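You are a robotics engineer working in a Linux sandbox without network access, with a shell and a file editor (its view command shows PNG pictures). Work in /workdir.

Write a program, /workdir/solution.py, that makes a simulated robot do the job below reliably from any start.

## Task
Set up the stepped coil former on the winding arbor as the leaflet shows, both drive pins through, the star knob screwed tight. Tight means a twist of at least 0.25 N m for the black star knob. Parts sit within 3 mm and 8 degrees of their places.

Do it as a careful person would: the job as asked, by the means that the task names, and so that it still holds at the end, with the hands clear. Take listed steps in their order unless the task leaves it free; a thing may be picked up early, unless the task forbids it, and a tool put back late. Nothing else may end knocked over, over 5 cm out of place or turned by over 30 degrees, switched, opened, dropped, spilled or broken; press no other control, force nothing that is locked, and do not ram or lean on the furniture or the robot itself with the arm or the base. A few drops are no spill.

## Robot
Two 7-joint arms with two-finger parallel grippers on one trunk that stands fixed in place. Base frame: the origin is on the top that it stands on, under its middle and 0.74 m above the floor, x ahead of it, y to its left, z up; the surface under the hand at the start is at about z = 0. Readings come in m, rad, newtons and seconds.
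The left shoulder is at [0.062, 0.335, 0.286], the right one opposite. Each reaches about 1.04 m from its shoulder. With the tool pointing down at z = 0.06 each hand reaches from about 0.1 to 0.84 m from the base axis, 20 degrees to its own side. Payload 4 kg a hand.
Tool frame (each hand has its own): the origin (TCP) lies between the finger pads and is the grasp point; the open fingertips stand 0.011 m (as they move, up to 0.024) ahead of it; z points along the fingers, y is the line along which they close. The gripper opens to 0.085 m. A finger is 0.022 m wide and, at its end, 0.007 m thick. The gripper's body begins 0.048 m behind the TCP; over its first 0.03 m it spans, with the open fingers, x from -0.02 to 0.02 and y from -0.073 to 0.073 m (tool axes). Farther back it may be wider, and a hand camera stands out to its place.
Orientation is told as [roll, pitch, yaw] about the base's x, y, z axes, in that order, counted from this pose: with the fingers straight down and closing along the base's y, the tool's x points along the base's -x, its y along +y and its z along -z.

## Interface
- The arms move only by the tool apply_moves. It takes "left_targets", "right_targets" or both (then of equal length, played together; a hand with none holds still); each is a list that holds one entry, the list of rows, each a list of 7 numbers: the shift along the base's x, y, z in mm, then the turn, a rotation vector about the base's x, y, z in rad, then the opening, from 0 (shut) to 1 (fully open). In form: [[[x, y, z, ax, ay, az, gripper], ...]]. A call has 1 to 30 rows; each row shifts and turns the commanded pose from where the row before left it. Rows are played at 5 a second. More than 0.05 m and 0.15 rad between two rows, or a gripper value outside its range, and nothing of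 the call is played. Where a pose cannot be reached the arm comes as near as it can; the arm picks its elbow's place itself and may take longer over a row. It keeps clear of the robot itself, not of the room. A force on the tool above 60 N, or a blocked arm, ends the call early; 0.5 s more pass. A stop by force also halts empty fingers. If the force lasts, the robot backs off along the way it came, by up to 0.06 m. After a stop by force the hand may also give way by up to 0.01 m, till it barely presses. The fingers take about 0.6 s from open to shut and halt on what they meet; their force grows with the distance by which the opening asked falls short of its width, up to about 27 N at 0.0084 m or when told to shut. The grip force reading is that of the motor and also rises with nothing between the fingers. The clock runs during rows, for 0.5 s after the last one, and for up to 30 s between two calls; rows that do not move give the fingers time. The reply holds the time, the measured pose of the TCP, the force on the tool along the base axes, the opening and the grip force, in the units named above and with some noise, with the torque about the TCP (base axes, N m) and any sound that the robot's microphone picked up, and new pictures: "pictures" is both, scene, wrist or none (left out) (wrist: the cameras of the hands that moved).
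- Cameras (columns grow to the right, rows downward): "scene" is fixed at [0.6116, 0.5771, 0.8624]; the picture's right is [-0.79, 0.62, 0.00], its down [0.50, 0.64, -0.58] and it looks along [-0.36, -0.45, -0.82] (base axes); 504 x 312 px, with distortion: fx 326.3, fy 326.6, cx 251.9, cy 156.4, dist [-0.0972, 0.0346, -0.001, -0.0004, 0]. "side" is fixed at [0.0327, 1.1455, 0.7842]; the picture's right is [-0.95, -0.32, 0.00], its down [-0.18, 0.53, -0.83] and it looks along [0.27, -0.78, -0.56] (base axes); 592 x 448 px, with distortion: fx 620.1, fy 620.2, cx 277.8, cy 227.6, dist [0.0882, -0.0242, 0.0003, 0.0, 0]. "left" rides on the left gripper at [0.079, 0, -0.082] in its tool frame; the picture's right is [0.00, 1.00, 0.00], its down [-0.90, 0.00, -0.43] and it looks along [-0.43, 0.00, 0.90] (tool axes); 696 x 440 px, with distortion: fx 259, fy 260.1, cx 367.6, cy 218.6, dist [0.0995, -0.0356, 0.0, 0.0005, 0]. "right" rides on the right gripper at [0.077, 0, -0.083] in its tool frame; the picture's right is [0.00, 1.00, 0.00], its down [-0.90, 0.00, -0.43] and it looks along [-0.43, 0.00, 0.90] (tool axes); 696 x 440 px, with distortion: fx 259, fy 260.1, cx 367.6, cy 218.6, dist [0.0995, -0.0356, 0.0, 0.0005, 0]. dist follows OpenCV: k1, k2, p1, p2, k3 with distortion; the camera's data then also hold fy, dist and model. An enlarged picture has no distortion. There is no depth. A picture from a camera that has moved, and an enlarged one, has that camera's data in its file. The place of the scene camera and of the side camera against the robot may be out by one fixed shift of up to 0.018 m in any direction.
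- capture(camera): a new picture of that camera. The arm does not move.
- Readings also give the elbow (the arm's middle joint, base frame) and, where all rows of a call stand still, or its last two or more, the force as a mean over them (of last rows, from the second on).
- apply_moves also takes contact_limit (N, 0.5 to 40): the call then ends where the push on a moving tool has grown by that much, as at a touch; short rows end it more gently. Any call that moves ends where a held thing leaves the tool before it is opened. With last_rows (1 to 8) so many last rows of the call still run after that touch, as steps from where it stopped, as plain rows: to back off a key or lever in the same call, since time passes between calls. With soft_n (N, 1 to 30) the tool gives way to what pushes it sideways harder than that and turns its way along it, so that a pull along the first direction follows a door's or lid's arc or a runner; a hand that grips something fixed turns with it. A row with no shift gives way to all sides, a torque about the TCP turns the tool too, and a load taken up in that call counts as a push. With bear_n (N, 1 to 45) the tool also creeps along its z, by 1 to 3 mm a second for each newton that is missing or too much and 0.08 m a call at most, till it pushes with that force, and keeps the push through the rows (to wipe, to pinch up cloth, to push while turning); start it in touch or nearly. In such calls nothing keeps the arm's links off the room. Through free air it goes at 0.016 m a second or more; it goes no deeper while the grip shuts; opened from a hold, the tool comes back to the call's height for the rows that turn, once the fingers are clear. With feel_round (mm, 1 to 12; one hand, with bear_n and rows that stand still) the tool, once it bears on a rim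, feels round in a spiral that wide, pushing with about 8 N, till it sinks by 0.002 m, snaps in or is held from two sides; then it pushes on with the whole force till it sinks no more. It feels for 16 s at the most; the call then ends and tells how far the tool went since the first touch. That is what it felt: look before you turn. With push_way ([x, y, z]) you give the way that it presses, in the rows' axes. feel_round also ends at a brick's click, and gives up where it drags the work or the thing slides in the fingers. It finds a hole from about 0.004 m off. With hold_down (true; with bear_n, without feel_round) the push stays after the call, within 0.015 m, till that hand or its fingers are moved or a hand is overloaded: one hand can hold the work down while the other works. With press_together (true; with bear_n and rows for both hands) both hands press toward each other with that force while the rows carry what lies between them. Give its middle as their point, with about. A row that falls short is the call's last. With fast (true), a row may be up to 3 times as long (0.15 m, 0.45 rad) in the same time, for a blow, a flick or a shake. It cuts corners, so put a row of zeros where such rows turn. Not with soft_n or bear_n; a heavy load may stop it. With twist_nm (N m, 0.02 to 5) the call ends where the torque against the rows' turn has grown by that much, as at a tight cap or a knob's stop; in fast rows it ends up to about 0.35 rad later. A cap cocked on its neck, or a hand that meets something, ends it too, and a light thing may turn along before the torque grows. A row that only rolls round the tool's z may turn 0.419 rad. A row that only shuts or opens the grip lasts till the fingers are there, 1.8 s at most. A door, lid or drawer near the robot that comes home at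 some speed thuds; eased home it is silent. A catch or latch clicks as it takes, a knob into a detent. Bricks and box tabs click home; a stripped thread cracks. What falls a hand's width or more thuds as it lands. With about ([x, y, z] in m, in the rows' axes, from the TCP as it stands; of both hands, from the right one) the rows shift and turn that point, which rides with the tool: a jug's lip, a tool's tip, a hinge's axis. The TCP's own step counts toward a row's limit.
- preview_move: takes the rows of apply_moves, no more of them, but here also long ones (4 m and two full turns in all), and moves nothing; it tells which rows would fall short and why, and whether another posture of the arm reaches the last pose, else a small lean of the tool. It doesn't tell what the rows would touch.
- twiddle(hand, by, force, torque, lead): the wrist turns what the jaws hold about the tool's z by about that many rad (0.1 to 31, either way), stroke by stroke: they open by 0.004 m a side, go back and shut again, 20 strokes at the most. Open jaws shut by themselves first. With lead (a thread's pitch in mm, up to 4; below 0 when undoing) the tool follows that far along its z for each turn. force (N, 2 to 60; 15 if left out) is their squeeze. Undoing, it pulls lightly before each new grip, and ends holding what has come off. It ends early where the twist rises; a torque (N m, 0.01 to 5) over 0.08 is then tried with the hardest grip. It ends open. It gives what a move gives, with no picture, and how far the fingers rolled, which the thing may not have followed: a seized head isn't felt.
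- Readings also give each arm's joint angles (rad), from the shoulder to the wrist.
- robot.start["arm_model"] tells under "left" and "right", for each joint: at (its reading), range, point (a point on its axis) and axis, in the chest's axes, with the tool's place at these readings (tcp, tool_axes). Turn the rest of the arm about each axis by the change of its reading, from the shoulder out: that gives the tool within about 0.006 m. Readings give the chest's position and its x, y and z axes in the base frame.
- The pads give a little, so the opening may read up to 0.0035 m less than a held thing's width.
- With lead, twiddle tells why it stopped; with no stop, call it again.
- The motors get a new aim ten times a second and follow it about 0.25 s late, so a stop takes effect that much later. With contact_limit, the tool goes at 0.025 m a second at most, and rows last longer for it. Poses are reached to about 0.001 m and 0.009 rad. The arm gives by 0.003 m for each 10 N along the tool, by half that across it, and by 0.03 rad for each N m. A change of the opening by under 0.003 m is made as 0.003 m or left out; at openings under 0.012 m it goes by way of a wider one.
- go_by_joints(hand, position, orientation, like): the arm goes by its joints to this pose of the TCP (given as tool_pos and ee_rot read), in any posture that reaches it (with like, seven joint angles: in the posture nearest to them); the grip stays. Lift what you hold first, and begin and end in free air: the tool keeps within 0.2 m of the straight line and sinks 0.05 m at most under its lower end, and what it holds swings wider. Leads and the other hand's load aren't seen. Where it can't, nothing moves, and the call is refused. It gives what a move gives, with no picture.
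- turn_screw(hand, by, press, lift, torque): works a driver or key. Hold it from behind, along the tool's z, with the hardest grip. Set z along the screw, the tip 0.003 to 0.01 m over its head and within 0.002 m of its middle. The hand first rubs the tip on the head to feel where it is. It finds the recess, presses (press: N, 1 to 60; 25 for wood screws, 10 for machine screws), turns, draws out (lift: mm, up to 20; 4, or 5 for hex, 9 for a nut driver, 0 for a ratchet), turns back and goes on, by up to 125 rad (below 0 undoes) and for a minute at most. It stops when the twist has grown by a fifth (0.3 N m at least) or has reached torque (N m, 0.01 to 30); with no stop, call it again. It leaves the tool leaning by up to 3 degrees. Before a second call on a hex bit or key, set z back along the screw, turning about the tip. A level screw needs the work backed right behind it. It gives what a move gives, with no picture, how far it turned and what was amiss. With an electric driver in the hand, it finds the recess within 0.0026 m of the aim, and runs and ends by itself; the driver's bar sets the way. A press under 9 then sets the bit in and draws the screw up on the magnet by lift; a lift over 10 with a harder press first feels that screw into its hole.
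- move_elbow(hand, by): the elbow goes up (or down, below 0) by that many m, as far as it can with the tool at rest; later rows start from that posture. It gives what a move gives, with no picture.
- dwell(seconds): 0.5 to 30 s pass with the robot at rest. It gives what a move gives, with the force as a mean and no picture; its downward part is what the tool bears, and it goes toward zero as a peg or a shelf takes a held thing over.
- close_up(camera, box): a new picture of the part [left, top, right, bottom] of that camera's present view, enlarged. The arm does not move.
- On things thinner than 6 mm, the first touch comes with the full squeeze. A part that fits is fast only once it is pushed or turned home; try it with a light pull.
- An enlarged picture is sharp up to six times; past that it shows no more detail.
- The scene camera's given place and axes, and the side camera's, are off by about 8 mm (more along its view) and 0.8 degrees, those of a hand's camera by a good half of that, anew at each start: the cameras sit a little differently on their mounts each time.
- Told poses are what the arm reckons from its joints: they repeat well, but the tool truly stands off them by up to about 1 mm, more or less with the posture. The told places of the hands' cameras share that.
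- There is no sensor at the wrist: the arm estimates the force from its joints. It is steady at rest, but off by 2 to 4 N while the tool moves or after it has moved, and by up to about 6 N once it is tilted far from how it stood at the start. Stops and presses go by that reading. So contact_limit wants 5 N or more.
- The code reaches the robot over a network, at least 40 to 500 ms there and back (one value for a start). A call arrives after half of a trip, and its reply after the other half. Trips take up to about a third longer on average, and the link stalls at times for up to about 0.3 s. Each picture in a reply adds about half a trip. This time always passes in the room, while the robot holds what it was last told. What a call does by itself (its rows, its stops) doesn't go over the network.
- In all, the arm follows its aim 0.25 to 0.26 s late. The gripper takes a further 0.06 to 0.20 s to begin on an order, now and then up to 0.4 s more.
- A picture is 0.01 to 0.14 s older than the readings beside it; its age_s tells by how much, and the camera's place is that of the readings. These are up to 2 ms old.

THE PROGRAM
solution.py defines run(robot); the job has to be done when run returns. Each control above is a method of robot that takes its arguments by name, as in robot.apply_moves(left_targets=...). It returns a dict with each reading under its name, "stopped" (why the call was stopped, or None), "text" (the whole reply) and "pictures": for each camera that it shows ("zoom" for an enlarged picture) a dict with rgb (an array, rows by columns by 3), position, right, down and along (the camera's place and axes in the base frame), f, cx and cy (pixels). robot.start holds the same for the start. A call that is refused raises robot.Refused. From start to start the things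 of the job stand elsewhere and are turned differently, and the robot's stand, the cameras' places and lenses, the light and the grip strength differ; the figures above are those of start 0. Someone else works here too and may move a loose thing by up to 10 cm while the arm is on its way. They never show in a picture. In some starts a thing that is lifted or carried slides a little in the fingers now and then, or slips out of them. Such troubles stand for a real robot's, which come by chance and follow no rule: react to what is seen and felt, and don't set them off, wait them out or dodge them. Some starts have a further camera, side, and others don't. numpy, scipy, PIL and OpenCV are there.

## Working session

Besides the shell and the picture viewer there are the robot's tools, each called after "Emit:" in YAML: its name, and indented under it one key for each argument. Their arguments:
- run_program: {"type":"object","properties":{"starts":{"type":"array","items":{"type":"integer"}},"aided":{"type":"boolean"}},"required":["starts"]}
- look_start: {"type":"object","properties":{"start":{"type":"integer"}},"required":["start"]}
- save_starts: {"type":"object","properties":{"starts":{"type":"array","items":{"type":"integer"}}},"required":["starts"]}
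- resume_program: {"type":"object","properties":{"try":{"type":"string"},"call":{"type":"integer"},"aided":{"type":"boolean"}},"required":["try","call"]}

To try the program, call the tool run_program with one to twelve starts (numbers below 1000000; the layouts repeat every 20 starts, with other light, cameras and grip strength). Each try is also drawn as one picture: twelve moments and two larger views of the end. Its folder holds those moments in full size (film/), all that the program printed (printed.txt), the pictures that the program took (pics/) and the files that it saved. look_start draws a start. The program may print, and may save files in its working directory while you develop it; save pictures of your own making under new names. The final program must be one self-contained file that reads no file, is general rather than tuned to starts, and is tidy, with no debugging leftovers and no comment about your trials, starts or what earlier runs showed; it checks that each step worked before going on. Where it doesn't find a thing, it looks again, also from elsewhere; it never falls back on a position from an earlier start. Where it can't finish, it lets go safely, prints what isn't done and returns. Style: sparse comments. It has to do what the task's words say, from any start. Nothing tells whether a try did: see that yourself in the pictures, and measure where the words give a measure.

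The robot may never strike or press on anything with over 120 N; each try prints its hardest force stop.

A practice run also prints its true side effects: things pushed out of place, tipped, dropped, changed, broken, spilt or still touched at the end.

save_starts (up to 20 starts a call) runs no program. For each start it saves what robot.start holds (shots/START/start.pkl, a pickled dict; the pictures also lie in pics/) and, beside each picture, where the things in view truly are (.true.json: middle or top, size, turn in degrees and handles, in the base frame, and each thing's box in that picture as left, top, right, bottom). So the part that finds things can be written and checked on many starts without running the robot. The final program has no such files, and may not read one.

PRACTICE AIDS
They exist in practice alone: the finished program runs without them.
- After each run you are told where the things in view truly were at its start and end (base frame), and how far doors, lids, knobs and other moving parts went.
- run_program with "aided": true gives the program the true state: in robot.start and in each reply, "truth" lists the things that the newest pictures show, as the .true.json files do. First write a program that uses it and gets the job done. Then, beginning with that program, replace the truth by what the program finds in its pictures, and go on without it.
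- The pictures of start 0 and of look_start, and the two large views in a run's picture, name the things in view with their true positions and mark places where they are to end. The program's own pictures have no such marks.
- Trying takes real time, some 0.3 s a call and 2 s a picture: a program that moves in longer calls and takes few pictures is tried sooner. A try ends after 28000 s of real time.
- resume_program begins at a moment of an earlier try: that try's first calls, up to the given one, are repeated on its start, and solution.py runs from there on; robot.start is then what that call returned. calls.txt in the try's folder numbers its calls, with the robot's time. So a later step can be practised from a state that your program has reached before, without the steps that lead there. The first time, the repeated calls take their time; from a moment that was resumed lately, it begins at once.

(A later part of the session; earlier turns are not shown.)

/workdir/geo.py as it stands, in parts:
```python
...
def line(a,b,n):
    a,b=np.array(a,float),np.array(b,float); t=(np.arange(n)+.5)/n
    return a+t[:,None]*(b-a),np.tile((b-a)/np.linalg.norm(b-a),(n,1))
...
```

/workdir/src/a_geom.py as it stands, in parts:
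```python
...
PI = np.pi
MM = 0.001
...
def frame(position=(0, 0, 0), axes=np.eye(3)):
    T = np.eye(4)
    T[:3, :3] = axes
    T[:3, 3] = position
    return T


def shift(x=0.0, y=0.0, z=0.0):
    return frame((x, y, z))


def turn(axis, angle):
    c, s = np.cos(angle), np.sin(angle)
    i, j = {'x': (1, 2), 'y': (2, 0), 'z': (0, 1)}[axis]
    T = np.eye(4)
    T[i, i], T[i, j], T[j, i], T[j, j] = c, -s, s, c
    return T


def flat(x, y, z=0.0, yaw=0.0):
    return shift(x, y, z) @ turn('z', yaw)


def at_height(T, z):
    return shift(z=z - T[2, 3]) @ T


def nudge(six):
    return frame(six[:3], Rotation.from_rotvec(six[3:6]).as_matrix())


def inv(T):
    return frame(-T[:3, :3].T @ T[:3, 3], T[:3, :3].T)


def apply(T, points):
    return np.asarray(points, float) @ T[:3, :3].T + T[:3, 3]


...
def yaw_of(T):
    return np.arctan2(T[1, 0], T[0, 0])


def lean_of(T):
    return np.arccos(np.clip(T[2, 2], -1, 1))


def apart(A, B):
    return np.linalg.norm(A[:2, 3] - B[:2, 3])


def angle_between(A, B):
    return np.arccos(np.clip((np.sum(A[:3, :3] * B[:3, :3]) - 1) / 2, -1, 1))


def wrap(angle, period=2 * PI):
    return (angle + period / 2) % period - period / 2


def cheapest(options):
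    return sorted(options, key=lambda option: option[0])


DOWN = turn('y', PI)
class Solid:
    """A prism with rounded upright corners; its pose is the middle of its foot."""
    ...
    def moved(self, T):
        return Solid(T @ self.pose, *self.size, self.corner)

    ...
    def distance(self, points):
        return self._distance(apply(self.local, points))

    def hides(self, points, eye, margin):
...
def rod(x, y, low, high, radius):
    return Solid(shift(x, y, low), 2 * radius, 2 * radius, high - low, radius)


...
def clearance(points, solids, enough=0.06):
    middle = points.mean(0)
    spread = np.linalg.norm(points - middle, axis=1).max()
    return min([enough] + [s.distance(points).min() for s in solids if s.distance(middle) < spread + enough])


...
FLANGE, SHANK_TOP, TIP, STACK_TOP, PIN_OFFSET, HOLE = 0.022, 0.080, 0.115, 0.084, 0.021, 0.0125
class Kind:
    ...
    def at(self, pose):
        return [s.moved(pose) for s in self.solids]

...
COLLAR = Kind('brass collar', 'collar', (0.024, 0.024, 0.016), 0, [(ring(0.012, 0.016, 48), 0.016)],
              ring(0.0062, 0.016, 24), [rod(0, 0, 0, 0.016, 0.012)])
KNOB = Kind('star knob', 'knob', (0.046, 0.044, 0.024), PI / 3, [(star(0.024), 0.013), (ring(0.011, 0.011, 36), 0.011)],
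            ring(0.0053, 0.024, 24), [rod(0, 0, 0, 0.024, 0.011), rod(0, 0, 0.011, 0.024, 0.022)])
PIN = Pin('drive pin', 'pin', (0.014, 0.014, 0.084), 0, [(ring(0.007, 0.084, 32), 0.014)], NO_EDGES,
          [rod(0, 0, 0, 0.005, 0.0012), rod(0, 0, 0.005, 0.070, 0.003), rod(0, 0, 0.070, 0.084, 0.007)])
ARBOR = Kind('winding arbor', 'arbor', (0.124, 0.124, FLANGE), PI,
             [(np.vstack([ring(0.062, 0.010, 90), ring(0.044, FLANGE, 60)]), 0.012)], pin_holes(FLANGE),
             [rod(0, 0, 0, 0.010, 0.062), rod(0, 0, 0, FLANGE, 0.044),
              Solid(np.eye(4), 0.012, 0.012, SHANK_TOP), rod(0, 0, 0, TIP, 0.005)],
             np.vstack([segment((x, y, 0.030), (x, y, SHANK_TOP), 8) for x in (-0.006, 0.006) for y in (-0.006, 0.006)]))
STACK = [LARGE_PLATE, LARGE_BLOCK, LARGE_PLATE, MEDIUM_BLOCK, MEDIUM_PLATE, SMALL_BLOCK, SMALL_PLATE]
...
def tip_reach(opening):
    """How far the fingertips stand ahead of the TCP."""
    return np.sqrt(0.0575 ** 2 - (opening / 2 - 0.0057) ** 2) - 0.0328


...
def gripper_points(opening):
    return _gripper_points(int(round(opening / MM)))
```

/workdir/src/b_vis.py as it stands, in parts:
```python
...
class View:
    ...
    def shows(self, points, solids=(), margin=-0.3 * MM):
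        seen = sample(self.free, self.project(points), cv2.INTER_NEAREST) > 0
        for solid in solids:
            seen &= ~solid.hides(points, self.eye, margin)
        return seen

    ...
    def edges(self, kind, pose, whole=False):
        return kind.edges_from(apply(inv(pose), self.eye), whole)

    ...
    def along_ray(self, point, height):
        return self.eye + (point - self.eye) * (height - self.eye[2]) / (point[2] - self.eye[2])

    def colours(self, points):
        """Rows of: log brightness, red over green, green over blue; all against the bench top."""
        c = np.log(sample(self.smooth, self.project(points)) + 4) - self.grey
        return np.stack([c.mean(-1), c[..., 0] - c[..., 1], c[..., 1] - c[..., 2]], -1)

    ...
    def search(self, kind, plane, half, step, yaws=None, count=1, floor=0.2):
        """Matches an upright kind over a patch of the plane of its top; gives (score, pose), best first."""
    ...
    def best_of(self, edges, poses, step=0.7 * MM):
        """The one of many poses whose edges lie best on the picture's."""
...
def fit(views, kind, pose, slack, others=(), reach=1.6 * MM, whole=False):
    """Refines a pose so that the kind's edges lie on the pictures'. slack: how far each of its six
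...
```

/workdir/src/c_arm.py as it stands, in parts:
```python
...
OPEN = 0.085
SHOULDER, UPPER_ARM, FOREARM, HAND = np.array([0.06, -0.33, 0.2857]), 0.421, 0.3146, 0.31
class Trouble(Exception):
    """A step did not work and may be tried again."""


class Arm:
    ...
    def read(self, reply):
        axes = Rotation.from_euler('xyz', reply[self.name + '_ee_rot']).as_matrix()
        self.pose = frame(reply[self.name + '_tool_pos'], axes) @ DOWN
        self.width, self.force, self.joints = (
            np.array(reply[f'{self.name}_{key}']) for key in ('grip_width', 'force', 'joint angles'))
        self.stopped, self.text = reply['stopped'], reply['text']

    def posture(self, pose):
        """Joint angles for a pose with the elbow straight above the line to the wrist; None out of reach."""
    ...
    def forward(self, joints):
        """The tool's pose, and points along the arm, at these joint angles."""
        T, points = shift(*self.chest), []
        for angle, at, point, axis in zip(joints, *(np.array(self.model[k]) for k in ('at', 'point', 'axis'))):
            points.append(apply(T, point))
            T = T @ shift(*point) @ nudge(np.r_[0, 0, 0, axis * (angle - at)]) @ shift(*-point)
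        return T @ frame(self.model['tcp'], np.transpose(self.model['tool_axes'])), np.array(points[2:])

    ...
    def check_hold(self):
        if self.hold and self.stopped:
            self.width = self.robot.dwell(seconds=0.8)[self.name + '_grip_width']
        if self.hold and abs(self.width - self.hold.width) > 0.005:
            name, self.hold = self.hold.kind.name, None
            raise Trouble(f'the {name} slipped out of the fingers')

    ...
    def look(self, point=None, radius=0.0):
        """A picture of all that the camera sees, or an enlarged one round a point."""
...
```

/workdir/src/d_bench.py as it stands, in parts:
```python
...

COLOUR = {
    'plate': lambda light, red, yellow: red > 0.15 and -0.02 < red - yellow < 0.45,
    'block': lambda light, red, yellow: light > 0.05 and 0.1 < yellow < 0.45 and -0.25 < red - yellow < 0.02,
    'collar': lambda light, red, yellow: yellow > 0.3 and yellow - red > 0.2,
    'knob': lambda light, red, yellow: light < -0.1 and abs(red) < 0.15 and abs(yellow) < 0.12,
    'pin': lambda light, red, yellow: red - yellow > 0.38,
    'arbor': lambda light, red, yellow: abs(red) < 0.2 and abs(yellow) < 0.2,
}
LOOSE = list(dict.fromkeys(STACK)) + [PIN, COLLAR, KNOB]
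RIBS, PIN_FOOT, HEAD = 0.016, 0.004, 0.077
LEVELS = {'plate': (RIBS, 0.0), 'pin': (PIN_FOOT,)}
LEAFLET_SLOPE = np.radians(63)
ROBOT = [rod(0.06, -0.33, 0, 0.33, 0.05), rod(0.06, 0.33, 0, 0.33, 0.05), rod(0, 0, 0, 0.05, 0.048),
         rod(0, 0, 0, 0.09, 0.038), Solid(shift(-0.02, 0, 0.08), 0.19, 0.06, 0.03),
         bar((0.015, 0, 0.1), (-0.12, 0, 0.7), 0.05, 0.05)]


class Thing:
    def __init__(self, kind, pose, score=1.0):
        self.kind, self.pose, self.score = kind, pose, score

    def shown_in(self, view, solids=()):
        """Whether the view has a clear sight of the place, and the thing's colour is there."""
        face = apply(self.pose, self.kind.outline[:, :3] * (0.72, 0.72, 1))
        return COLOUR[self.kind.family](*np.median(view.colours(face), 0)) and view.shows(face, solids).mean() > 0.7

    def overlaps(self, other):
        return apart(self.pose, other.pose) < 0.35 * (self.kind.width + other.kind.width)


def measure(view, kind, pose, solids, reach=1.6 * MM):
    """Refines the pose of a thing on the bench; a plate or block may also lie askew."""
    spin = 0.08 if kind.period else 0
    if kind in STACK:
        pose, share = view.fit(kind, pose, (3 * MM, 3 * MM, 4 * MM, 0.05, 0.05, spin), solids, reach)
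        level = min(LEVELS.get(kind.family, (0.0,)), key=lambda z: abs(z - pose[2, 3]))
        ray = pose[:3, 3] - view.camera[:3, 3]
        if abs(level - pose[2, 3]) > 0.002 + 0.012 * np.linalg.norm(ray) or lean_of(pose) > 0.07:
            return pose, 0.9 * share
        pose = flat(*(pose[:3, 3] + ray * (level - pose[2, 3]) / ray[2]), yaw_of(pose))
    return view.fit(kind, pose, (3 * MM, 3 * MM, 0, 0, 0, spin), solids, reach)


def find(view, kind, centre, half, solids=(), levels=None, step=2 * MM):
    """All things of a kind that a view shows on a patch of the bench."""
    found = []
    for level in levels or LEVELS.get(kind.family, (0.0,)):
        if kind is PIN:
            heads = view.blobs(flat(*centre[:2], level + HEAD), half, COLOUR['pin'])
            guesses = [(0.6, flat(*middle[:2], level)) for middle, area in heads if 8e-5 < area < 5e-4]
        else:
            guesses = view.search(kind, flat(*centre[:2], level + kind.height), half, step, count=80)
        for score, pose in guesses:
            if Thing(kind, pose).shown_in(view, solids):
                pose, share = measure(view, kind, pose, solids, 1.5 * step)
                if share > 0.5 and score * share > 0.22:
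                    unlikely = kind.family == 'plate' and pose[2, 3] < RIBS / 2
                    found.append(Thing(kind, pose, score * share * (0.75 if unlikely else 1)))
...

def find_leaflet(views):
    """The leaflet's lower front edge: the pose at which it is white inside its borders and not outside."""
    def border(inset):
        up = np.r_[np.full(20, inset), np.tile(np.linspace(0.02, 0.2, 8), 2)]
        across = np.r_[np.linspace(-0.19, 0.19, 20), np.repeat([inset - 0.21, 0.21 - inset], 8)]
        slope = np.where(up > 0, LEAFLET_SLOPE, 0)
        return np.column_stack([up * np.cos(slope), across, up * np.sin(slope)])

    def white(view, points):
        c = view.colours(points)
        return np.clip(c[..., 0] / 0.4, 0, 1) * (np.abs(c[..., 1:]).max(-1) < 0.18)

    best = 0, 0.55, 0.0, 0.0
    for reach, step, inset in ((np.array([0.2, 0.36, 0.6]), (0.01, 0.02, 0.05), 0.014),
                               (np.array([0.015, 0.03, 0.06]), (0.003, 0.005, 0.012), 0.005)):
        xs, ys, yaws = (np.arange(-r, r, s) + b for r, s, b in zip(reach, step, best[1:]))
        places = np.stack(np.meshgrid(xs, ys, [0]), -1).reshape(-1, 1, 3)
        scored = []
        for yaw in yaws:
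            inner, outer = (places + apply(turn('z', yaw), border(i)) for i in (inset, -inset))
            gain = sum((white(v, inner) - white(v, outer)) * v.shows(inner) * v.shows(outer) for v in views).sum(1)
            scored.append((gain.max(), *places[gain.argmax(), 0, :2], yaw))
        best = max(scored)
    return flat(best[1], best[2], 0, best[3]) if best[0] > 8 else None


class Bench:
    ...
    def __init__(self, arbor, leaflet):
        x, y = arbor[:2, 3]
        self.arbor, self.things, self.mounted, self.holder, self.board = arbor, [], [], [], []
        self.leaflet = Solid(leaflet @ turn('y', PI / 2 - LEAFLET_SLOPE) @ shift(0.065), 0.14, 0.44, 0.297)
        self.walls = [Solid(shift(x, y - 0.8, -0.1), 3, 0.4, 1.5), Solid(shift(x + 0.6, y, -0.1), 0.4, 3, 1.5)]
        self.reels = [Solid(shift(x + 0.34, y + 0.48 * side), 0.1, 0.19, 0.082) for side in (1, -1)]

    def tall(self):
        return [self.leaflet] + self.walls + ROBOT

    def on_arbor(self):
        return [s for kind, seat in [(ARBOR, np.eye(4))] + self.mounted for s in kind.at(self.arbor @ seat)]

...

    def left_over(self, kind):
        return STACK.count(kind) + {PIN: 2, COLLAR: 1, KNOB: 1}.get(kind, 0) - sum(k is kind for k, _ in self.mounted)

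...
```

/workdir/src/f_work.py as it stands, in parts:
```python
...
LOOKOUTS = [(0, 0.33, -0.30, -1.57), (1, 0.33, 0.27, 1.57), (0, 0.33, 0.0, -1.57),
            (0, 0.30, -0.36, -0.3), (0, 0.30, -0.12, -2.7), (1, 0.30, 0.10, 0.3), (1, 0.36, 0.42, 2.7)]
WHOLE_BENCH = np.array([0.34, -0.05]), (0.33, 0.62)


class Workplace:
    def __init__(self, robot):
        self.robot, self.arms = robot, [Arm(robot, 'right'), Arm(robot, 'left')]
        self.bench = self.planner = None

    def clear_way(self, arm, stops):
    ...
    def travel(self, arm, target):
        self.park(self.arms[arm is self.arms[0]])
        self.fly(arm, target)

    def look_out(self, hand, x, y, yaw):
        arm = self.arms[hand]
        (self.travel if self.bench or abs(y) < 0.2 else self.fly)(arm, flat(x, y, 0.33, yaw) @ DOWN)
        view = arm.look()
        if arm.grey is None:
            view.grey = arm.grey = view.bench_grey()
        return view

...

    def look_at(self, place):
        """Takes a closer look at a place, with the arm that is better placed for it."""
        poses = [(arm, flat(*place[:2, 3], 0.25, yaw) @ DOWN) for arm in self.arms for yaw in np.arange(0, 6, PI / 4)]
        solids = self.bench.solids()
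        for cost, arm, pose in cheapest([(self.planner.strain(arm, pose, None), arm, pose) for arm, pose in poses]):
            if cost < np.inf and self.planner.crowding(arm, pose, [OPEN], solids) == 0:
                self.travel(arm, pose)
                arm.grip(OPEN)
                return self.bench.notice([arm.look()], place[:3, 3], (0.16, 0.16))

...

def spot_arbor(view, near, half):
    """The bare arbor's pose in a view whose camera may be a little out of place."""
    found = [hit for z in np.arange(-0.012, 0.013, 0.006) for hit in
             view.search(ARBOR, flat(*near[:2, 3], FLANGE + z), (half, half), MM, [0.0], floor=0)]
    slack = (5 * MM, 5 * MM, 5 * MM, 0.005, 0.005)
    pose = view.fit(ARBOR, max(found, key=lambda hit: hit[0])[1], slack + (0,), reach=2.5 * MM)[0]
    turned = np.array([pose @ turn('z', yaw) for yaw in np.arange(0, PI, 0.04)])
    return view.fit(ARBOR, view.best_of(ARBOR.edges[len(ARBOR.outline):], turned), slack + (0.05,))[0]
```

```bash
cd /workdir && python - <<'E'
P='src/d_bench.py'
s=open(P).read()
i=s.index('COLOUR = {'); j=s.index('LOOSE = ')
s=s[:i]+'''COLOUR = {
    'plate': lambda light, red, yellow: (red > 0.15) & (red - yellow > -0.02) & (red - yellow < 0.45),
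    'block': lambda light, red, yellow: (light > 0.05) & (abs(yellow - 0.275) < 0.175) & (abs(yellow - red - 0.115) < 0.135),
    'collar': lambda light, red, yellow: (yellow > 0.3) & (yellow - red > 0.2),
    'knob': lambda light, red, yellow: (light < -0.1) & (abs(red) < 0.15) & (abs(yellow) < 0.12),
    'black': lambda light, red, yellow: (light < -0.5) & (abs(red) < 0.15) & (abs(yellow) < 0.12),
    'pin': lambda light, red, yellow: red - yellow > 0.38,
    'arbor': lambda light, red, yellow: (abs(red) < 0.2) & (abs(yellow) < 0.2),
}
'''+s[j:]
s=s.replace('''RIBS, PIN_FOOT, HEAD = 0.016, 0.004, 0.077
''','''RIBS, PIN_FOOT = 0.016, 0.004
''')
s=s.replace('''LEAFLET_SLOPE = np.radians(63)
''','''LEAFLET_SLOPE = np.radians(63)
WHOLE_BENCH = np.array([0.34, -0.05]), (0.33, 0.62)
BOARD = [Solid(np.eye(4), 0.28, 0.17, 0.008)] + [Solid(shift(x), 0.008, 0.16, RIBS) for x in (-0.1, -0.044, 0.044, 0.1)]
HOLDER = [Solid(np.eye(4), 0.092, 0.032, 0.04), Solid(np.eye(4), 0.128, 0.026, 0.006)]
''')
i=s.index('class Thing:'); j=s.index('def find_leaflet(')
s=s[:i]+'''class Thing:
    """examined: its whole pose was found from two sides, as it may not stand upright."""

    def __init__(self, kind, pose, score=1.0, examined=False):
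        self.kind, self.pose, self.score, self.examined = kind, pose, score, examined

    @property
    def place(self):
        return apply(self.pose, self.kind.middle)

    def shown_in(self, view, solids=()):
        """Whether the view has a clear sight of the place, and the thing's colour is there."""
        core = apply(self.pose, self.kind.core)
        return COLOUR[self.kind.family](*np.median(view.colours(core), 0)) and view.shows(core, solids).mean() > 0.7

    def overlaps(self, other):
        if self.kind is not other.kind and (self.examined or other.examined):
            return False
        return np.linalg.norm((self.place - other.place)[:2]) < 0.35 * (self.kind.width + other.kind.width)


def nearest_level(kind, pose):
    return min(LEVELS.get(kind.family, ()) + (0.0,), key=lambda z: abs(z - pose[2, 3]))


def measure(view, kind, pose, solids, reach=1.6 * MM):
    """Refines the pose of an upright thing; a plate or block may also lie a little askew."""
    spin = 0.08 if kind.period else 0
    if kind in STACK:
        pose, share = fit([view], kind, pose, (3 * MM, 3 * MM, 4 * MM, 0.05, 0.05, spin), solids, reach)
        level = nearest_level(kind, pose)
        if abs(level - pose[2, 3]) > 0.002 + 0.012 * np.linalg.norm(pose[:3, 3] - view.eye) or lean_of(pose) > 0.07:
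            return pose, 0.9 * share
        pose = flat(*view.along_ray(pose[:3, 3], level), yaw_of(pose))
    return fit([view], kind, pose, (3 * MM, 3 * MM, 0, 0, 0, spin), solids, reach)


def find(view, kind, centre, half, solids=(), levels=None, step=2 * MM):
    """All upright things of a kind that a view shows on a patch of the bench."""
    found = []
    for level in levels or LEVELS.get(kind.family, (0.0,)):
        if kind is PIN:
            heads = view.blobs(flat(*centre[:2], level + PIN.middle[2]), half, COLOUR['pin'])
            guesses = [(0.6, flat(*middle[:2], level)) for middle, area in heads if 8e-5 < area < 5e-4]
        else:
            guesses = view.search(kind, flat(*centre[:2], level + kind.height), half, step, count=80)
        for score, pose in guesses:
            if Thing(kind, pose).shown_in(view, solids):
                pose, share = measure(view, kind, pose, solids, 1.5 * step)
                if share > 0.5 and score * share > 0.22:
                    unlikely = kind.family == 'plate' and pose[2, 3] < RIBS / 2
                    found.append(Thing(kind, pose, score * share * (0.75 if unlikely else 1)))
    return found


def identify(views, kind, place, levels, solids):
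    """The whole pose of a thing that lies any way near a place, from two views; None if it is not there."""
    slack, best = (3 * MM, 3 * MM, 3 * MM, 0.1, 0.1, 0.1 if kind.period else 0), (0.5, None)
    for view, other in (views, views[::-1]):
        for pose in view.guesses(kind, place, levels):
            pose = fit([view], kind, pose, slack, solids, 3 * MM, True)[0]
            middle = apply(pose, kind.middle)
            slides = [shift(*view.along_ray(middle, middle[2] + z) - middle) @ pose for z in np.arange(-12, 13) * MM]
            pose = other.best_of(other.edges(kind, pose), np.array(slides))
            for reach in (3 * MM, 1.5 * MM):
                pose, share = fit(views, kind, pose, slack, solids, reach, True)
            possible = apply(pose, kind.skin)[:, 2].min() > -0.003 and clearance(apply(pose, kind.core), solids) > -MM
            if share > best[0] and possible and any(Thing(kind, pose).shown_in(v, solids) for v in views):
                best = share, pose
        if best[0] > 0.8:
            break
    pose = best[1]
    if pose is None:
        return None
    if pose[2, 2] < 0 and kind not in (PIN, KNOB):
        pose = pose @ shift(z=kind.height) @ turn('x', PI)
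    if lean_of(pose) < 0.06 and abs(nearest_level(kind, pose) - pose[2, 3]) < 0.002:
        pose = flat(*apply(pose, kind.middle)[:2], nearest_level(kind, pose), yaw_of(pose))
    return Thing(kind, pose, np.inf, True)


def distinct(things):
    kept = []
    for thing in sorted(things, key=lambda t: -t.score):
        if not any(thing.overlaps(other) for other in kept):
            kept.append(thing)
    return kept


'''+s[j:]
i=s.index('    def left_over(')
s=s[:i]+'''    def known(self, kind):
        return [thing for thing in self.things if thing.kind is kind]

    def left_over(self, kind):
        return STACK.count(kind) + {PIN: 2, COLLAR: 1, KNOB: 1}.get(kind, 0) - sum(k is kind for k, _ in self.mounted)

    def levels(self, place):
        """The heights of the bench and of the highest things on which something near this place may lie."""
        tops = [(s, s.pose[2, 3] + s.size[2]) for s in self.solids() if lean_of(s.pose) < 0.1]
        near = {round(top, 3) for s, top in tops if top < 0.105 and s.distance(np.r_[place[:2], top]) < 0.015}
        return [0.0] + sorted(near)[-2:]

    def suspects(self, view, kind, near):
        """Places that have a kind's colour with nothing known to account for it, the nearest first."""
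        others = [(t.kind, t.pose) for t in self.things] + [(k, self.arbor @ seat) for k, seat in self.mounted]
        alike = [s for k, pose in others if k.family == kind.family for s in k.at(pose)]
        if kind.family == 'block':
            alike += self.holder + self.board
        blobs = view.blobs(flat(*WHOLE_BENCH[0], 0.005), WHOLE_BENCH[1], COLOUR['black' if kind is KNOB else kind.family],
                           self.tall() + self.reels + alike)
        places = [middle for middle, area in blobs if area > max(6e-5, 0.08 * kind.length * kind.width)]
        return sorted(places, key=lambda place: np.linalg.norm(place[:2] - near[:2]))

    def update(self, things):
        things = distinct(things)
        self.things = [t for kind in LOOSE for t in [t for t in things if t.kind is kind][:self.left_over(kind)]]

    def notice(self, views, centre, half):
        """Brings the list of loose things up to date from what these views show of a patch."""
        screens, seen = self.screens(), []
        for view, kind in itertools.product(views, filter(self.left_over, LOOSE)):
            for thing in find(view, kind, centre, half, screens):
                thing.score /= np.sqrt(np.linalg.norm(thing.pose[:3, 3] - view.eye))
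                seen.append(thing)
        for thing in self.things:
            rim = apply(thing.pose, thing.kind.outline[:, :3])
            inside = np.all(np.abs(thing.place[:2] - centre[:2]) < np.array(half) - 0.005)
            sights = [thing.shown_in(v) for v in views if inside and v.shows(rim, screens).all()]
            thing.score *= 0.5 if sights else 1
            if thing.examined or all(sights):
                seen.append(thing)
        self.update(seen)
        self.place_stands()

    def place_stands(self):
        """Puts the pin holder and the board where the parts on them show them to be."""
        pins = [t.pose[:3, 3] for t in self.known(PIN) if not t.examined]
        if len(pins) == 2 and not self.holder and abs(np.linalg.norm(pins[0] - pins[1]) - 0.044) < 0.01:
            pose = flat(*np.mean(pins, 0)[:2], 0, np.arctan2(*(pins[0] - pins[1])[1::-1]))
            self.holder = [s.moved(pose) for s in HOLDER]
        middles = [t.pose @ shift(x, y) for t in self.things if t.kind.family == 'plate' and t.pose[2, 3] > RIBS / 2
                   for x in (0.072, -0.072) for y in (0.045, -0.045)]
        for middle in middles:
            votes = [m for m in middles if apart(m, middle) < 0.012]
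            if len(votes) > self.board_votes:
                yaw = np.angle(sum(np.exp(2j * yaw_of(m)) for m in votes)) / 2
                self.board = [s.moved(flat(*np.mean(votes, 0)[:2, 3], 0, yaw)) for s in BOARD]
                self.board_votes = len(votes)
'''
s=s.replace('''        self.arbor, self.things, self.mounted, self.holder, self.board = arbor, [], [], [], []
''','''        self.arbor, self.things, self.mounted = arbor, [], []
        self.holder, self.board, self.board_votes = [], [], 1
''')
open(P,'w').write(s)

P='src/c_arm.py'
s=open(P).read()
s=s.replace('''    """A step did not work and may be tried again."""
''','''    """A step did not work and may be tried again. place: where the thing in work is to be looked for anew."""

    def __init__(self, text, place=None):
        super().__init__(text)
        self.place = place
''')
s=s.replace('''            raise Trouble(f'the {name} slipped out of the fingers')''','''            raise Trouble(f'the {name} slipped out of the fingers', self.pose[:3, 3])''')
open(P,'w').write(s)
E
cat > src/e_plan.py <<'E'


# ---------------------------------------------------------------- choosing a grip

# How far the fingertips reach past the middle of what they grip, best first.
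BITES = {'plate': (0.005, 0.0015, 0.0008), 'block': (0.005, 0.0002), 'collar': (0.005,), 'knob': (0.0095, 0.005),
         'pin': (0.0048,)}
TILTS = (0, 0.12, 0.24, 0.33, 0.42, 0.52, 0.62, 0.7, -0.2, -0.33, -0.45, -0.58, -0.7)
PARK = {'right': flat(0.36, -0.36, 0.48, -PI / 2) @ DOWN, 'left': flat(0.28, 0.58, 0.45, PI / 2) @ DOWN}
CARRY, FINGER, LYING_PIN = 0.21, 0.022, 1.51


def pinch(tilt, bite, width):
    """The tool's pose at which the pads, tilted about y, reach bite under the origin and are centred on it."""
    slope, depth, side = max(np.tan(abs(tilt)), 1e-6), max(bite, 0.002), 1 if tilt > 0 else -1
    across = min(depth / slope, FINGER / np.cos(tilt) - depth * slope) - depth * slope
    return shift(side * across / 2, 0, -bite) @ turn('y', tilt) @ shift(-side * FINGER / 2) @ DOWN @ shift(z=-tip_reach(width))


def slant(tool):
    """The tool's lean from straight down; it counts double where the camera is underneath."""
    return lean_of(tool @ DOWN) * (2 if tool[2, 0] < -0.05 else 1)


def aloft(pose, kind=None):
    return at_height(pose, CARRY + 0.07 * (kind is PIN))


class Grip:
    """A way to hold a thing. In the thing's frame, once that is turned by spin, tool is the tool's pose
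    and out the way in which the hand comes and goes. mounts: it may also serve on the arbor."""

    def __init__(self, arm, kind, spin, hold, tilt, bite, width, gaps, mounts):
        self.arm, self.kind, self.spin, self.width, self.gaps = arm, kind, spin, width, gaps
        self.tool, self.out, self.opening = hold @ pinch(tilt, bite, width), hold[:3, 2], None
        self.mounts = mounts and lean_of(self.tool @ DOWN) < {PIN: 1.1, KNOB: 0.03}.get(kind, 0.72)

    def on(self, pose, back=0.0):
        return pose @ turn('z', self.spin) @ shift(*back * self.out) @ self.tool

    def load(self):
        """Points on the held thing, in the tool's frame."""
        return apply(inv(self.tool), self.kind.skin)

    def resting(self, lean):
        """The pose in which to let go on the bench: as near to the thing's rest as this lean of the tool allows."""
        rests = [turn('y', LYING_PIN), turn('y', -LYING_PIN)] if self.kind is PIN else [np.eye(4)]
        pose = min(rests, key=lambda rest: slant(rest @ self.tool))
        tool = pose @ self.tool
        axis = np.cross(tool[:3, 2] - 0.05 * tool[:3, 0], (0, 0, -1)) + 1e-9
        pose = nudge(np.r_[0, 0, 0, axis / np.linalg.norm(axis) * max(0, lean_of(tool @ DOWN) - lean)]) @ pose
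        pose = shift(*-apply(pose, (0, 0, self.kind.height / 2))) @ pose
        foot = apply(pose, self.kind.skin)[:, 2].min()
        hand = apply(pose @ self.tool, np.vstack([gripper_points(self.width + gap) for gap in (0, 0.012)]))[:, 2].min()
        return shift(z=max(0.0005 - foot, 0.0015 - hand)) @ pose if foot - hand < 0.005 else None


def holds(kind, up):
    """Where the pads may close on a thing, given the vertical in its frame. Each is a cost and a Grip's last
    arguments; y of the hold is the closing line."""
    def level(hold):
        x, _, z = up @ hold[:3, :3]
        return hold @ turn('y', np.arctan2(x, z))

    gaps, offsets = (0.02, 0.012, 0.007), [0]
    if kind in STACK:
        end = kind.length / 2 - kind.solids[0].corner + 0.004
        offsets += [0.007, -0.007, 0.015, -0.015, end, -end]
    for x, tilt in itertools.product(offsets, TILTS):
        middle, cost = shift(x, 0, kind.middle[2]), 15 * abs(x) + 600 * x * x
        if abs(up[1]) < 0.6:
            for rank, bite in enumerate(BITES[kind.family]):
                yield cost + 0.2 * rank, (level(middle), tilt, bite, kind.width, gaps, abs(x) < 0.016)
        if kind in STACK and abs(up[2]) < 0.7:
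            yield cost, (level(middle @ turn('x', PI / 2)), tilt, 0.013 - kind.width / 2, kind.height, gaps, False)
    # One fingertip's corner in the square hole, the other finger on a long side.
    for side, tilt in itertools.product((1, -1), TILTS):
        bite = min((HOLE - 0.002) * abs(np.sin(2 * tilt)) / 2, kind.height - 0.0012)
        if kind in STACK and bite > 0.003 and up[2] > 0.6:
            hold = shift(0, side * (kind.width + HOLE) / 4, kind.height)
            yield 2 - 300 * bite, (hold, tilt, bite, (kind.width - HOLE) / 2, (0.0055,), False)


class Planner:
    def __init__(self, arms, bench):
        self.arms, self.bench, self.shunned = arms, bench, []

    def strain(self, arm, pose, kind):
        """How awkward it is to come down to a pose; inf where the arm cannot."""
        low, high = arm.posture(pose), arm.posture(aloft(pose, kind))
        if low is None or high is None or max(abs(high[5]), abs(low[5])) > 1.95:
            return np.inf
        spin = max(abs(high[6]), abs(high[6] + 0.4 * wrap(low[6] - high[6], PI)))
        if spin > 2.8:
            return np.inf
        across = max(0, arm.side * pose[1, 3])
        return 0.05 * spin + max(0, spin - 2.3) + 2 * max(0, low[3] - 2.42) + max(0, 1.0 - low[3]) + across

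    def crowding(self, arm, pose, openings, solids):
        """How tight it is round the hand and arm at a pose; inf where they would touch something."""
        points = apply(pose, np.vstack([gripper_points(o) for o in openings]))
        if points[:, 2].min() < 0.0005 or clearance(points[::9], solids, 0.002) < 0.0015:
            return np.inf
        idle = PARK['left' if arm.name == 'right' else 'right']
        joints = arm.forward(arm.posture(pose))[1]
        links = np.linspace(joints[:-1], joints[1:], 4).reshape(-1, 3)
        room = min(clearance(points, solids, 0.01),
                   clearance(points, self.bench.tall() + [rod(*idle[:2, 3], idle[2, 3] - 0.03, 1, 0.11)], 0.02) - 0.008,
                   clearance(links, self.bench.walls + [self.bench.leaflet], 0.08) - 0.06)
        return np.inf if room < 0.0015 else 90 * max(0, 0.009 - room)

    def placing(self, grip, ways, solids):
        """The best of several (cost, pose) ways to put a held thing somewhere, with the arm's cost added."""
        best = np.inf, None
        for cost, way in ways:
            cost += self.strain(grip.arm, way @ grip.tool, grip.kind)
            if cost < best[0]:
                cost += self.crowding(grip.arm, shift(z=0.005) @ way @ grip.tool, [grip.width + 0.012], solids)
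                best = cheapest([best, (cost, way)])[0]
        return best

    def mounting(self, grip, goal, thing=None):
        """The cost of bringing a held thing to its seat, and the best way round for it there."""
        bench, ways = self.bench, []
        thread = rod(0, 0, 0.06, TIP, 0.005).moved(bench.arbor)
        for yaw in np.arange(0, 6.2, PI / 6 if grip.kind is PIN else PI):
            way = goal @ turn('z', yaw)
            shut, opened = (apply(way @ grip.tool, gripper_points(grip.width + gap)) for gap in (0, 0.012))
            if min(clearance(shut, [thread]), clearance(opened + (0, 0, 0.016), bench.on_arbor())) > 0.002:
                ways.append((0.3 * (abs(np.sin(yaw)) > 0.1), way))
        return self.placing(grip, ways, [s for s in bench.solids(thing) if apart(s.pose, bench.arbor) > 0.03])

    def grips(self, thing):
        kind, up = thing.kind, thing.pose[2, :3]
        spins = np.arange(0, 6.2, kind.period or PI / 6)
        if kind not in STACK and 0.1 < lean_of(thing.pose) < PI - 0.1:
            spins = np.arctan2(up[1], up[0]) + np.array([0, PI])
        for spin in spins:
            for arm, (cost, hold) in itertools.product(self.arms, holds(kind, up @ turn('z', spin)[:3, :3])):
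                grip = Grip(arm, kind, spin, *hold)
                pose = grip.on(thing.pose)
                if not any(arm is a and np.abs(pose - other).max() < 0.05 for a, other in self.shunned):
                    yield cost + (slant(pose) + slant(grip.tool)) / 2 + max(0, lean_of(grip.tool @ DOWN) - 0.65), grip

    def choose(self, thing, goal=None, near=None):
        """The best grip on a thing; with a goal, one that also serves there. near: an arm that is at hand."""
        options = []
        for cost, grip in self.grips(thing):
            if near:
                cost += 0.3 * min(1, angle_between(near.pose, grip.on(thing.pose))) + 0.5 * (grip.arm is not near)
            if goal is None or grip.mounts:
                options.append((cost, grip))
        solids, best, at_goal = self.bench.solids(thing), (np.inf, None), {}
        for cost, grip in cheapest(options):
            if cost >= best[0]:
                break
            pose, key = grip.on(thing.pose), (grip.arm.name, *grip.tool.round(4).ravel())
            cost += self.strain(grip.arm, pose, grip.kind)
            if goal is not None and cost < best[0]:
                if key not in at_goal:
                    at_goal[key] = self.mounting(grip, goal, thing)[0]
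                cost += at_goal[key]
            for gap in grip.gaps:
                total = cost + 30 * (0.02 - gap)
                if total < best[0]:
                    total += self.crowding(grip.arm, pose, [grip.width, grip.width + gap], solids)
                    if total < best[0]:
                        best, grip.opening = (total, grip), grip.width + gap
        return best[1]

    def free_spot(self, grip, goal):
        """A clear place and pose in which the arm can set down what it holds, so that it is easy to take again."""
        solids, spots = self.bench.solids(), []
        shoulder = SHOULDER[:2] * (1, grip.arm.side)
        for x, y in itertools.product(np.arange(0.16, 0.52, 0.03), np.arange(-0.45, 0.46, 0.03)):
            reach = np.linalg.norm((x, y) - shoulder)
            room = clearance(np.array([[x, y, 0.004]]), solids, 0.11)
            if 0.29 < reach < 0.55 and room > grip.kind.span / 2 + 0.012:
                spots.append((0.1 * abs(reach - 0.38) - room, x, y))
        rests = [rest for rest in map(grip.resting, (1.2, 0.95, 0.75)) if rest is not None]
        for limit, rest, (_, x, y) in itertools.product((0.6, np.inf), rests, cheapest(spots)[:30]):
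            ways = [flat(x, y, 0, yaw) @ rest for yaw in np.arange(0, 6.2, PI / 4)]
            cost, way = self.placing(grip, [(0.2 * abs(way[0, 0]), way) for way in ways], solids)
            if cost < limit and (grip.kind is not PIN or limit > 1 or self.choose(Thing(PIN, way), goal)):
                return way
        return None
E
python - <<'E'
P='/workdir/src/f_work.py'
s=open(P).read()
s=s.replace("WHOLE_BENCH = np.array([0.34, -0.05]), (0.33, 0.62)\n","")
i=s.index('    def look_at('); j=s.index('def spot_arbor(')
s=s[:i]+'''    def peer(self, place, views=()):
        """Brings a hand to where its camera sees a place well, and from another side than these views did."""
        round_it = place + [(0.015, 0, 0.01), (-0.015, 0, 0.01), (0, 0.015, 0.01), (0, -0.015, 0.01)]
        screens, solids, options = self.bench.screens(), self.bench.solids(), []
        for arm, yaw, x, y in itertools.product(self.arms, np.arange(0, 6, PI / 4), *[(-0.1, -0.05, 0, 0.05, 0.1)] * 2):
            pose = flat(place[0] + x, place[1] + y, CARRY + place[2] / 2, yaw) @ DOWN
            eye = (pose @ arm.mount)[:3, 3]
            if apply(inv(pose), place)[0] > -0.06 and all(np.linalg.norm(eye - view.eye) > 0.12 for view in views):
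                cost = self.planner.strain(arm, pose, None) + 6 * np.hypot(x, y) + 0.3 * (arm.pose[2, 3] > 0.4)
                options.append((cost, arm, pose, eye))
        best = np.inf, None, None
        for cost, arm, pose, eye in cheapest(options):
            if cost < best[0]:
                cost += np.any([s.hides(round_it, eye, 0) for s in screens], 0).mean()
                best = cheapest([best, (cost + self.planner.crowding(arm, pose, [OPEN], solids), arm, pose)])[0]
        _, arm, pose = best
        if arm:
            self.travel(arm, pose)
            arm.grip(OPEN)
        return arm

    def examine(self, kind, place):
        """Looks at a place from two sides for a thing that may lie any way there, and tells whether it is found."""
        views = []
        if all(np.linalg.norm(place - other) > 0.02 for other in self.searched):
            self.searched.append(place)
            while len(views) < 2 and (arm := self.peer(place, views)):
                views.append(arm.look(place, kind.span * (1 if kind is PIN else 0.5) + 0.035))
        thing = len(views) == 2 and identify(views, kind, place, self.bench.levels(place), self.bench.solids())
        if thing:
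            self.bench.update(self.bench.things + [thing])
        return bool(thing)

    def locate(self, kind, place):
        """Finds a thing again that fell near a place or did not lie there as expected."""
        bench, self.searched = self.bench, []
        place = np.r_[place[:2], max(bench.levels(place)) + 0.005]
        arm = self.peer(place)
        if arm:
            view = arm.look()
            bench.notice([view], place, (0.2, 0.2))
            bench.things = [t for t in bench.things if t.kind is not kind or np.linalg.norm((t.place - place)[:2]) > 0.025]
            if len(bench.known(kind)) < bench.left_over(kind):
                places = [p for p in bench.suspects(view, kind, place)[:3] if np.linalg.norm(p - place) < 0.25]
                places.insert(0 if place[2] > 0.03 else len(places), place)
                any(self.examine(kind, p) for p in places)

    def seek(self, kind):
        """The known things of a kind; where there is none, it looks round till it finds one."""
        bench = self.bench
        for lookout in LOOKOUTS:
            if not bench.known(kind):
                view = self.look_out(*lookout)
                bench.notice([view], *WHOLE_BENCH)
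                if not bench.known(kind):
                    any(self.examine(kind, place) for place in bench.suspects(view, kind, view.eye)[:3])
        if not bench.known(kind):
            self.searched = []
            raise Trouble(f'no {kind.name} is to be seen', bench.arbor[:3, 3])
        return bench.known(kind)


def spot_arbor(view, near, half):
    """The bare arbor's pose in a view whose camera may be a little out of place."""
    found = [hit for z in np.arange(-0.012, 0.013, 0.006) for hit in
             view.search(ARBOR, flat(*near[:2, 3], FLANGE + z), (half, half), MM, [0.0], floor=0)]
    slack = (5 * MM, 5 * MM, 5 * MM, 0.005, 0.005)
    pose = fit([view], ARBOR, max(found, key=lambda hit: hit[0])[1], slack + (0,), reach=2.5 * MM)[0]
    turned = np.array([pose @ turn('z', yaw) for yaw in np.arange(0, PI, 0.04)])
    return fit([view], ARBOR, view.best_of(ARBOR.edges[len(ARBOR.outline):], turned), slack + (0.05,))[0]
'''
s=s.replace("        self.bench = self.planner = None\n","        self.bench, self.planner, self.searched = None, None, []\n")
open(P,'w').write(s)
E
cat t7.py t8.py; python --version
```

```text
from lib import *
import pickle,types,json,glob,time,sys
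np.set_printoptions(precision=3,suppress=True,linewidth=170)
def world(s):
    st=pickle.load(open(f'shots/{s}/start.pkl','rb')); T={}
    for f in glob.glob(f'shots/{s}/**/*.true.json',recursive=True):
        for t in json.load(open(f))['things']: T[t['name'],tuple(t['centre'])]=t
    T=list(T.values()); rob=types.SimpleNamespace(start=st); arms=[Arm(rob,'right'),Arm(rob,'left')]
    tp=lambda t: flat(*t['centre'][:2],max(0,t['foot_top_z'][0]),np.radians(t['yaw']))
    g=lambda n:[t for t in T if n in t['name']]
    t=g('leaflet')[0]; b=Bench(tp(g('arbor')[0]),flat(*t['centre'][:2],0,np.radians(t['yaw']+90))@shift(-.0965))
    b.things=[Thing(k,tp(t)) for k in LOOSE for t in g(k.name)]
    b.notice([],np.zeros(2),(0,0))
    return arms,b
def steps():
    z=FLANGE
    for k in STACK: yield k,shift(z=z); z+=k.height
    for s in (1,-1): yield PIN,shift(s*.021,0,.014)
    yield COLLAR,shift(z=.084); yield KNOB,shift(z=.1)
if __name__=='__main__':
  for s in range(20):
    arms,b=world(s); P=Planner(arms,b); o=[]; t0=time.time()
    for k,seat in steps():
        t=min((t for t in b.things if t.kind is k),key=lambda t:apart(t.pose,b.arbor))
        g=P.choose(t,b.arbor@seat); m=''
        if g is None:
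            g=P.choose(t); m='*'
            if g:
                b.things.remove(t); sp=P.free_spot(g,g.tool); t=Thing(k,sp); b.things.append(t); m+=str(sp[:2,3])+('ok' if P.choose(t,b.arbor@seat) else 'BAD')
        o.append('NONE' if g is None else f'{g.arm.name[0]}{g.tilt:g}'+(f'@{g.offset*1e3:g}' if g.offset else '')+(f'n{(g.opening-g.width)*1e3:.0f}' if g.opening-g.width<.019 else '')+('L' if g.width!=k.width else '')+(f'R{g.roll}' if g.roll else '')+m)
        b.things.remove(t); b.mounted.append((k,seat))
    print(s,' '.join(o),round(time.time()-t0,1))
from t7 import *
def why(P,arm,pose,openings,solids):
    q=arm.posture(pose)
    if q is None: return 'unreach'
    pts=apply(pose,np.vstack([gripper_points(o) for o in openings]))
    d=[(s.distance(pts).min(),s) for s in solids]; d,s=min(d,key=lambda x:x[0])
    j=arm.forward(q)[1]; links=np.linspace(j[:-1],j[1:],4).reshape(-1,3)
    return f'{d*1e3:.1f} {np.round(s.size,3)} at tool {apply(inv(pose),pts[s.distance(pts).argmin()])} tall {clearance(pts,P.bench.tall())*1e3:.0f} links {clearance(links,P.bench.walls+[P.bench.leaflet],.1)*1e3:.0f} q {q}'
if __name__=='__main__':
  for s in (1,3):
    arms,b=world(s); P=Planner(arms,b)
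    for tilt,off in ((.24,.007),(.33,0),(.33,.007),(.42,0),(.42,.007)):
        g=Grip(arms[0],LARGE_PLATE,0,tilt,off,.02,-1); pose=b.arbor@shift(z=.022)@g.tool
        print(s,tilt,off,P.strain(arms[0],pose,g.kind),why(P,arms[0],shift(z=.005)@pose,[.066],P.round_seat()), arms[0].posture(aloft(pose)))
Python 3.13.15
```

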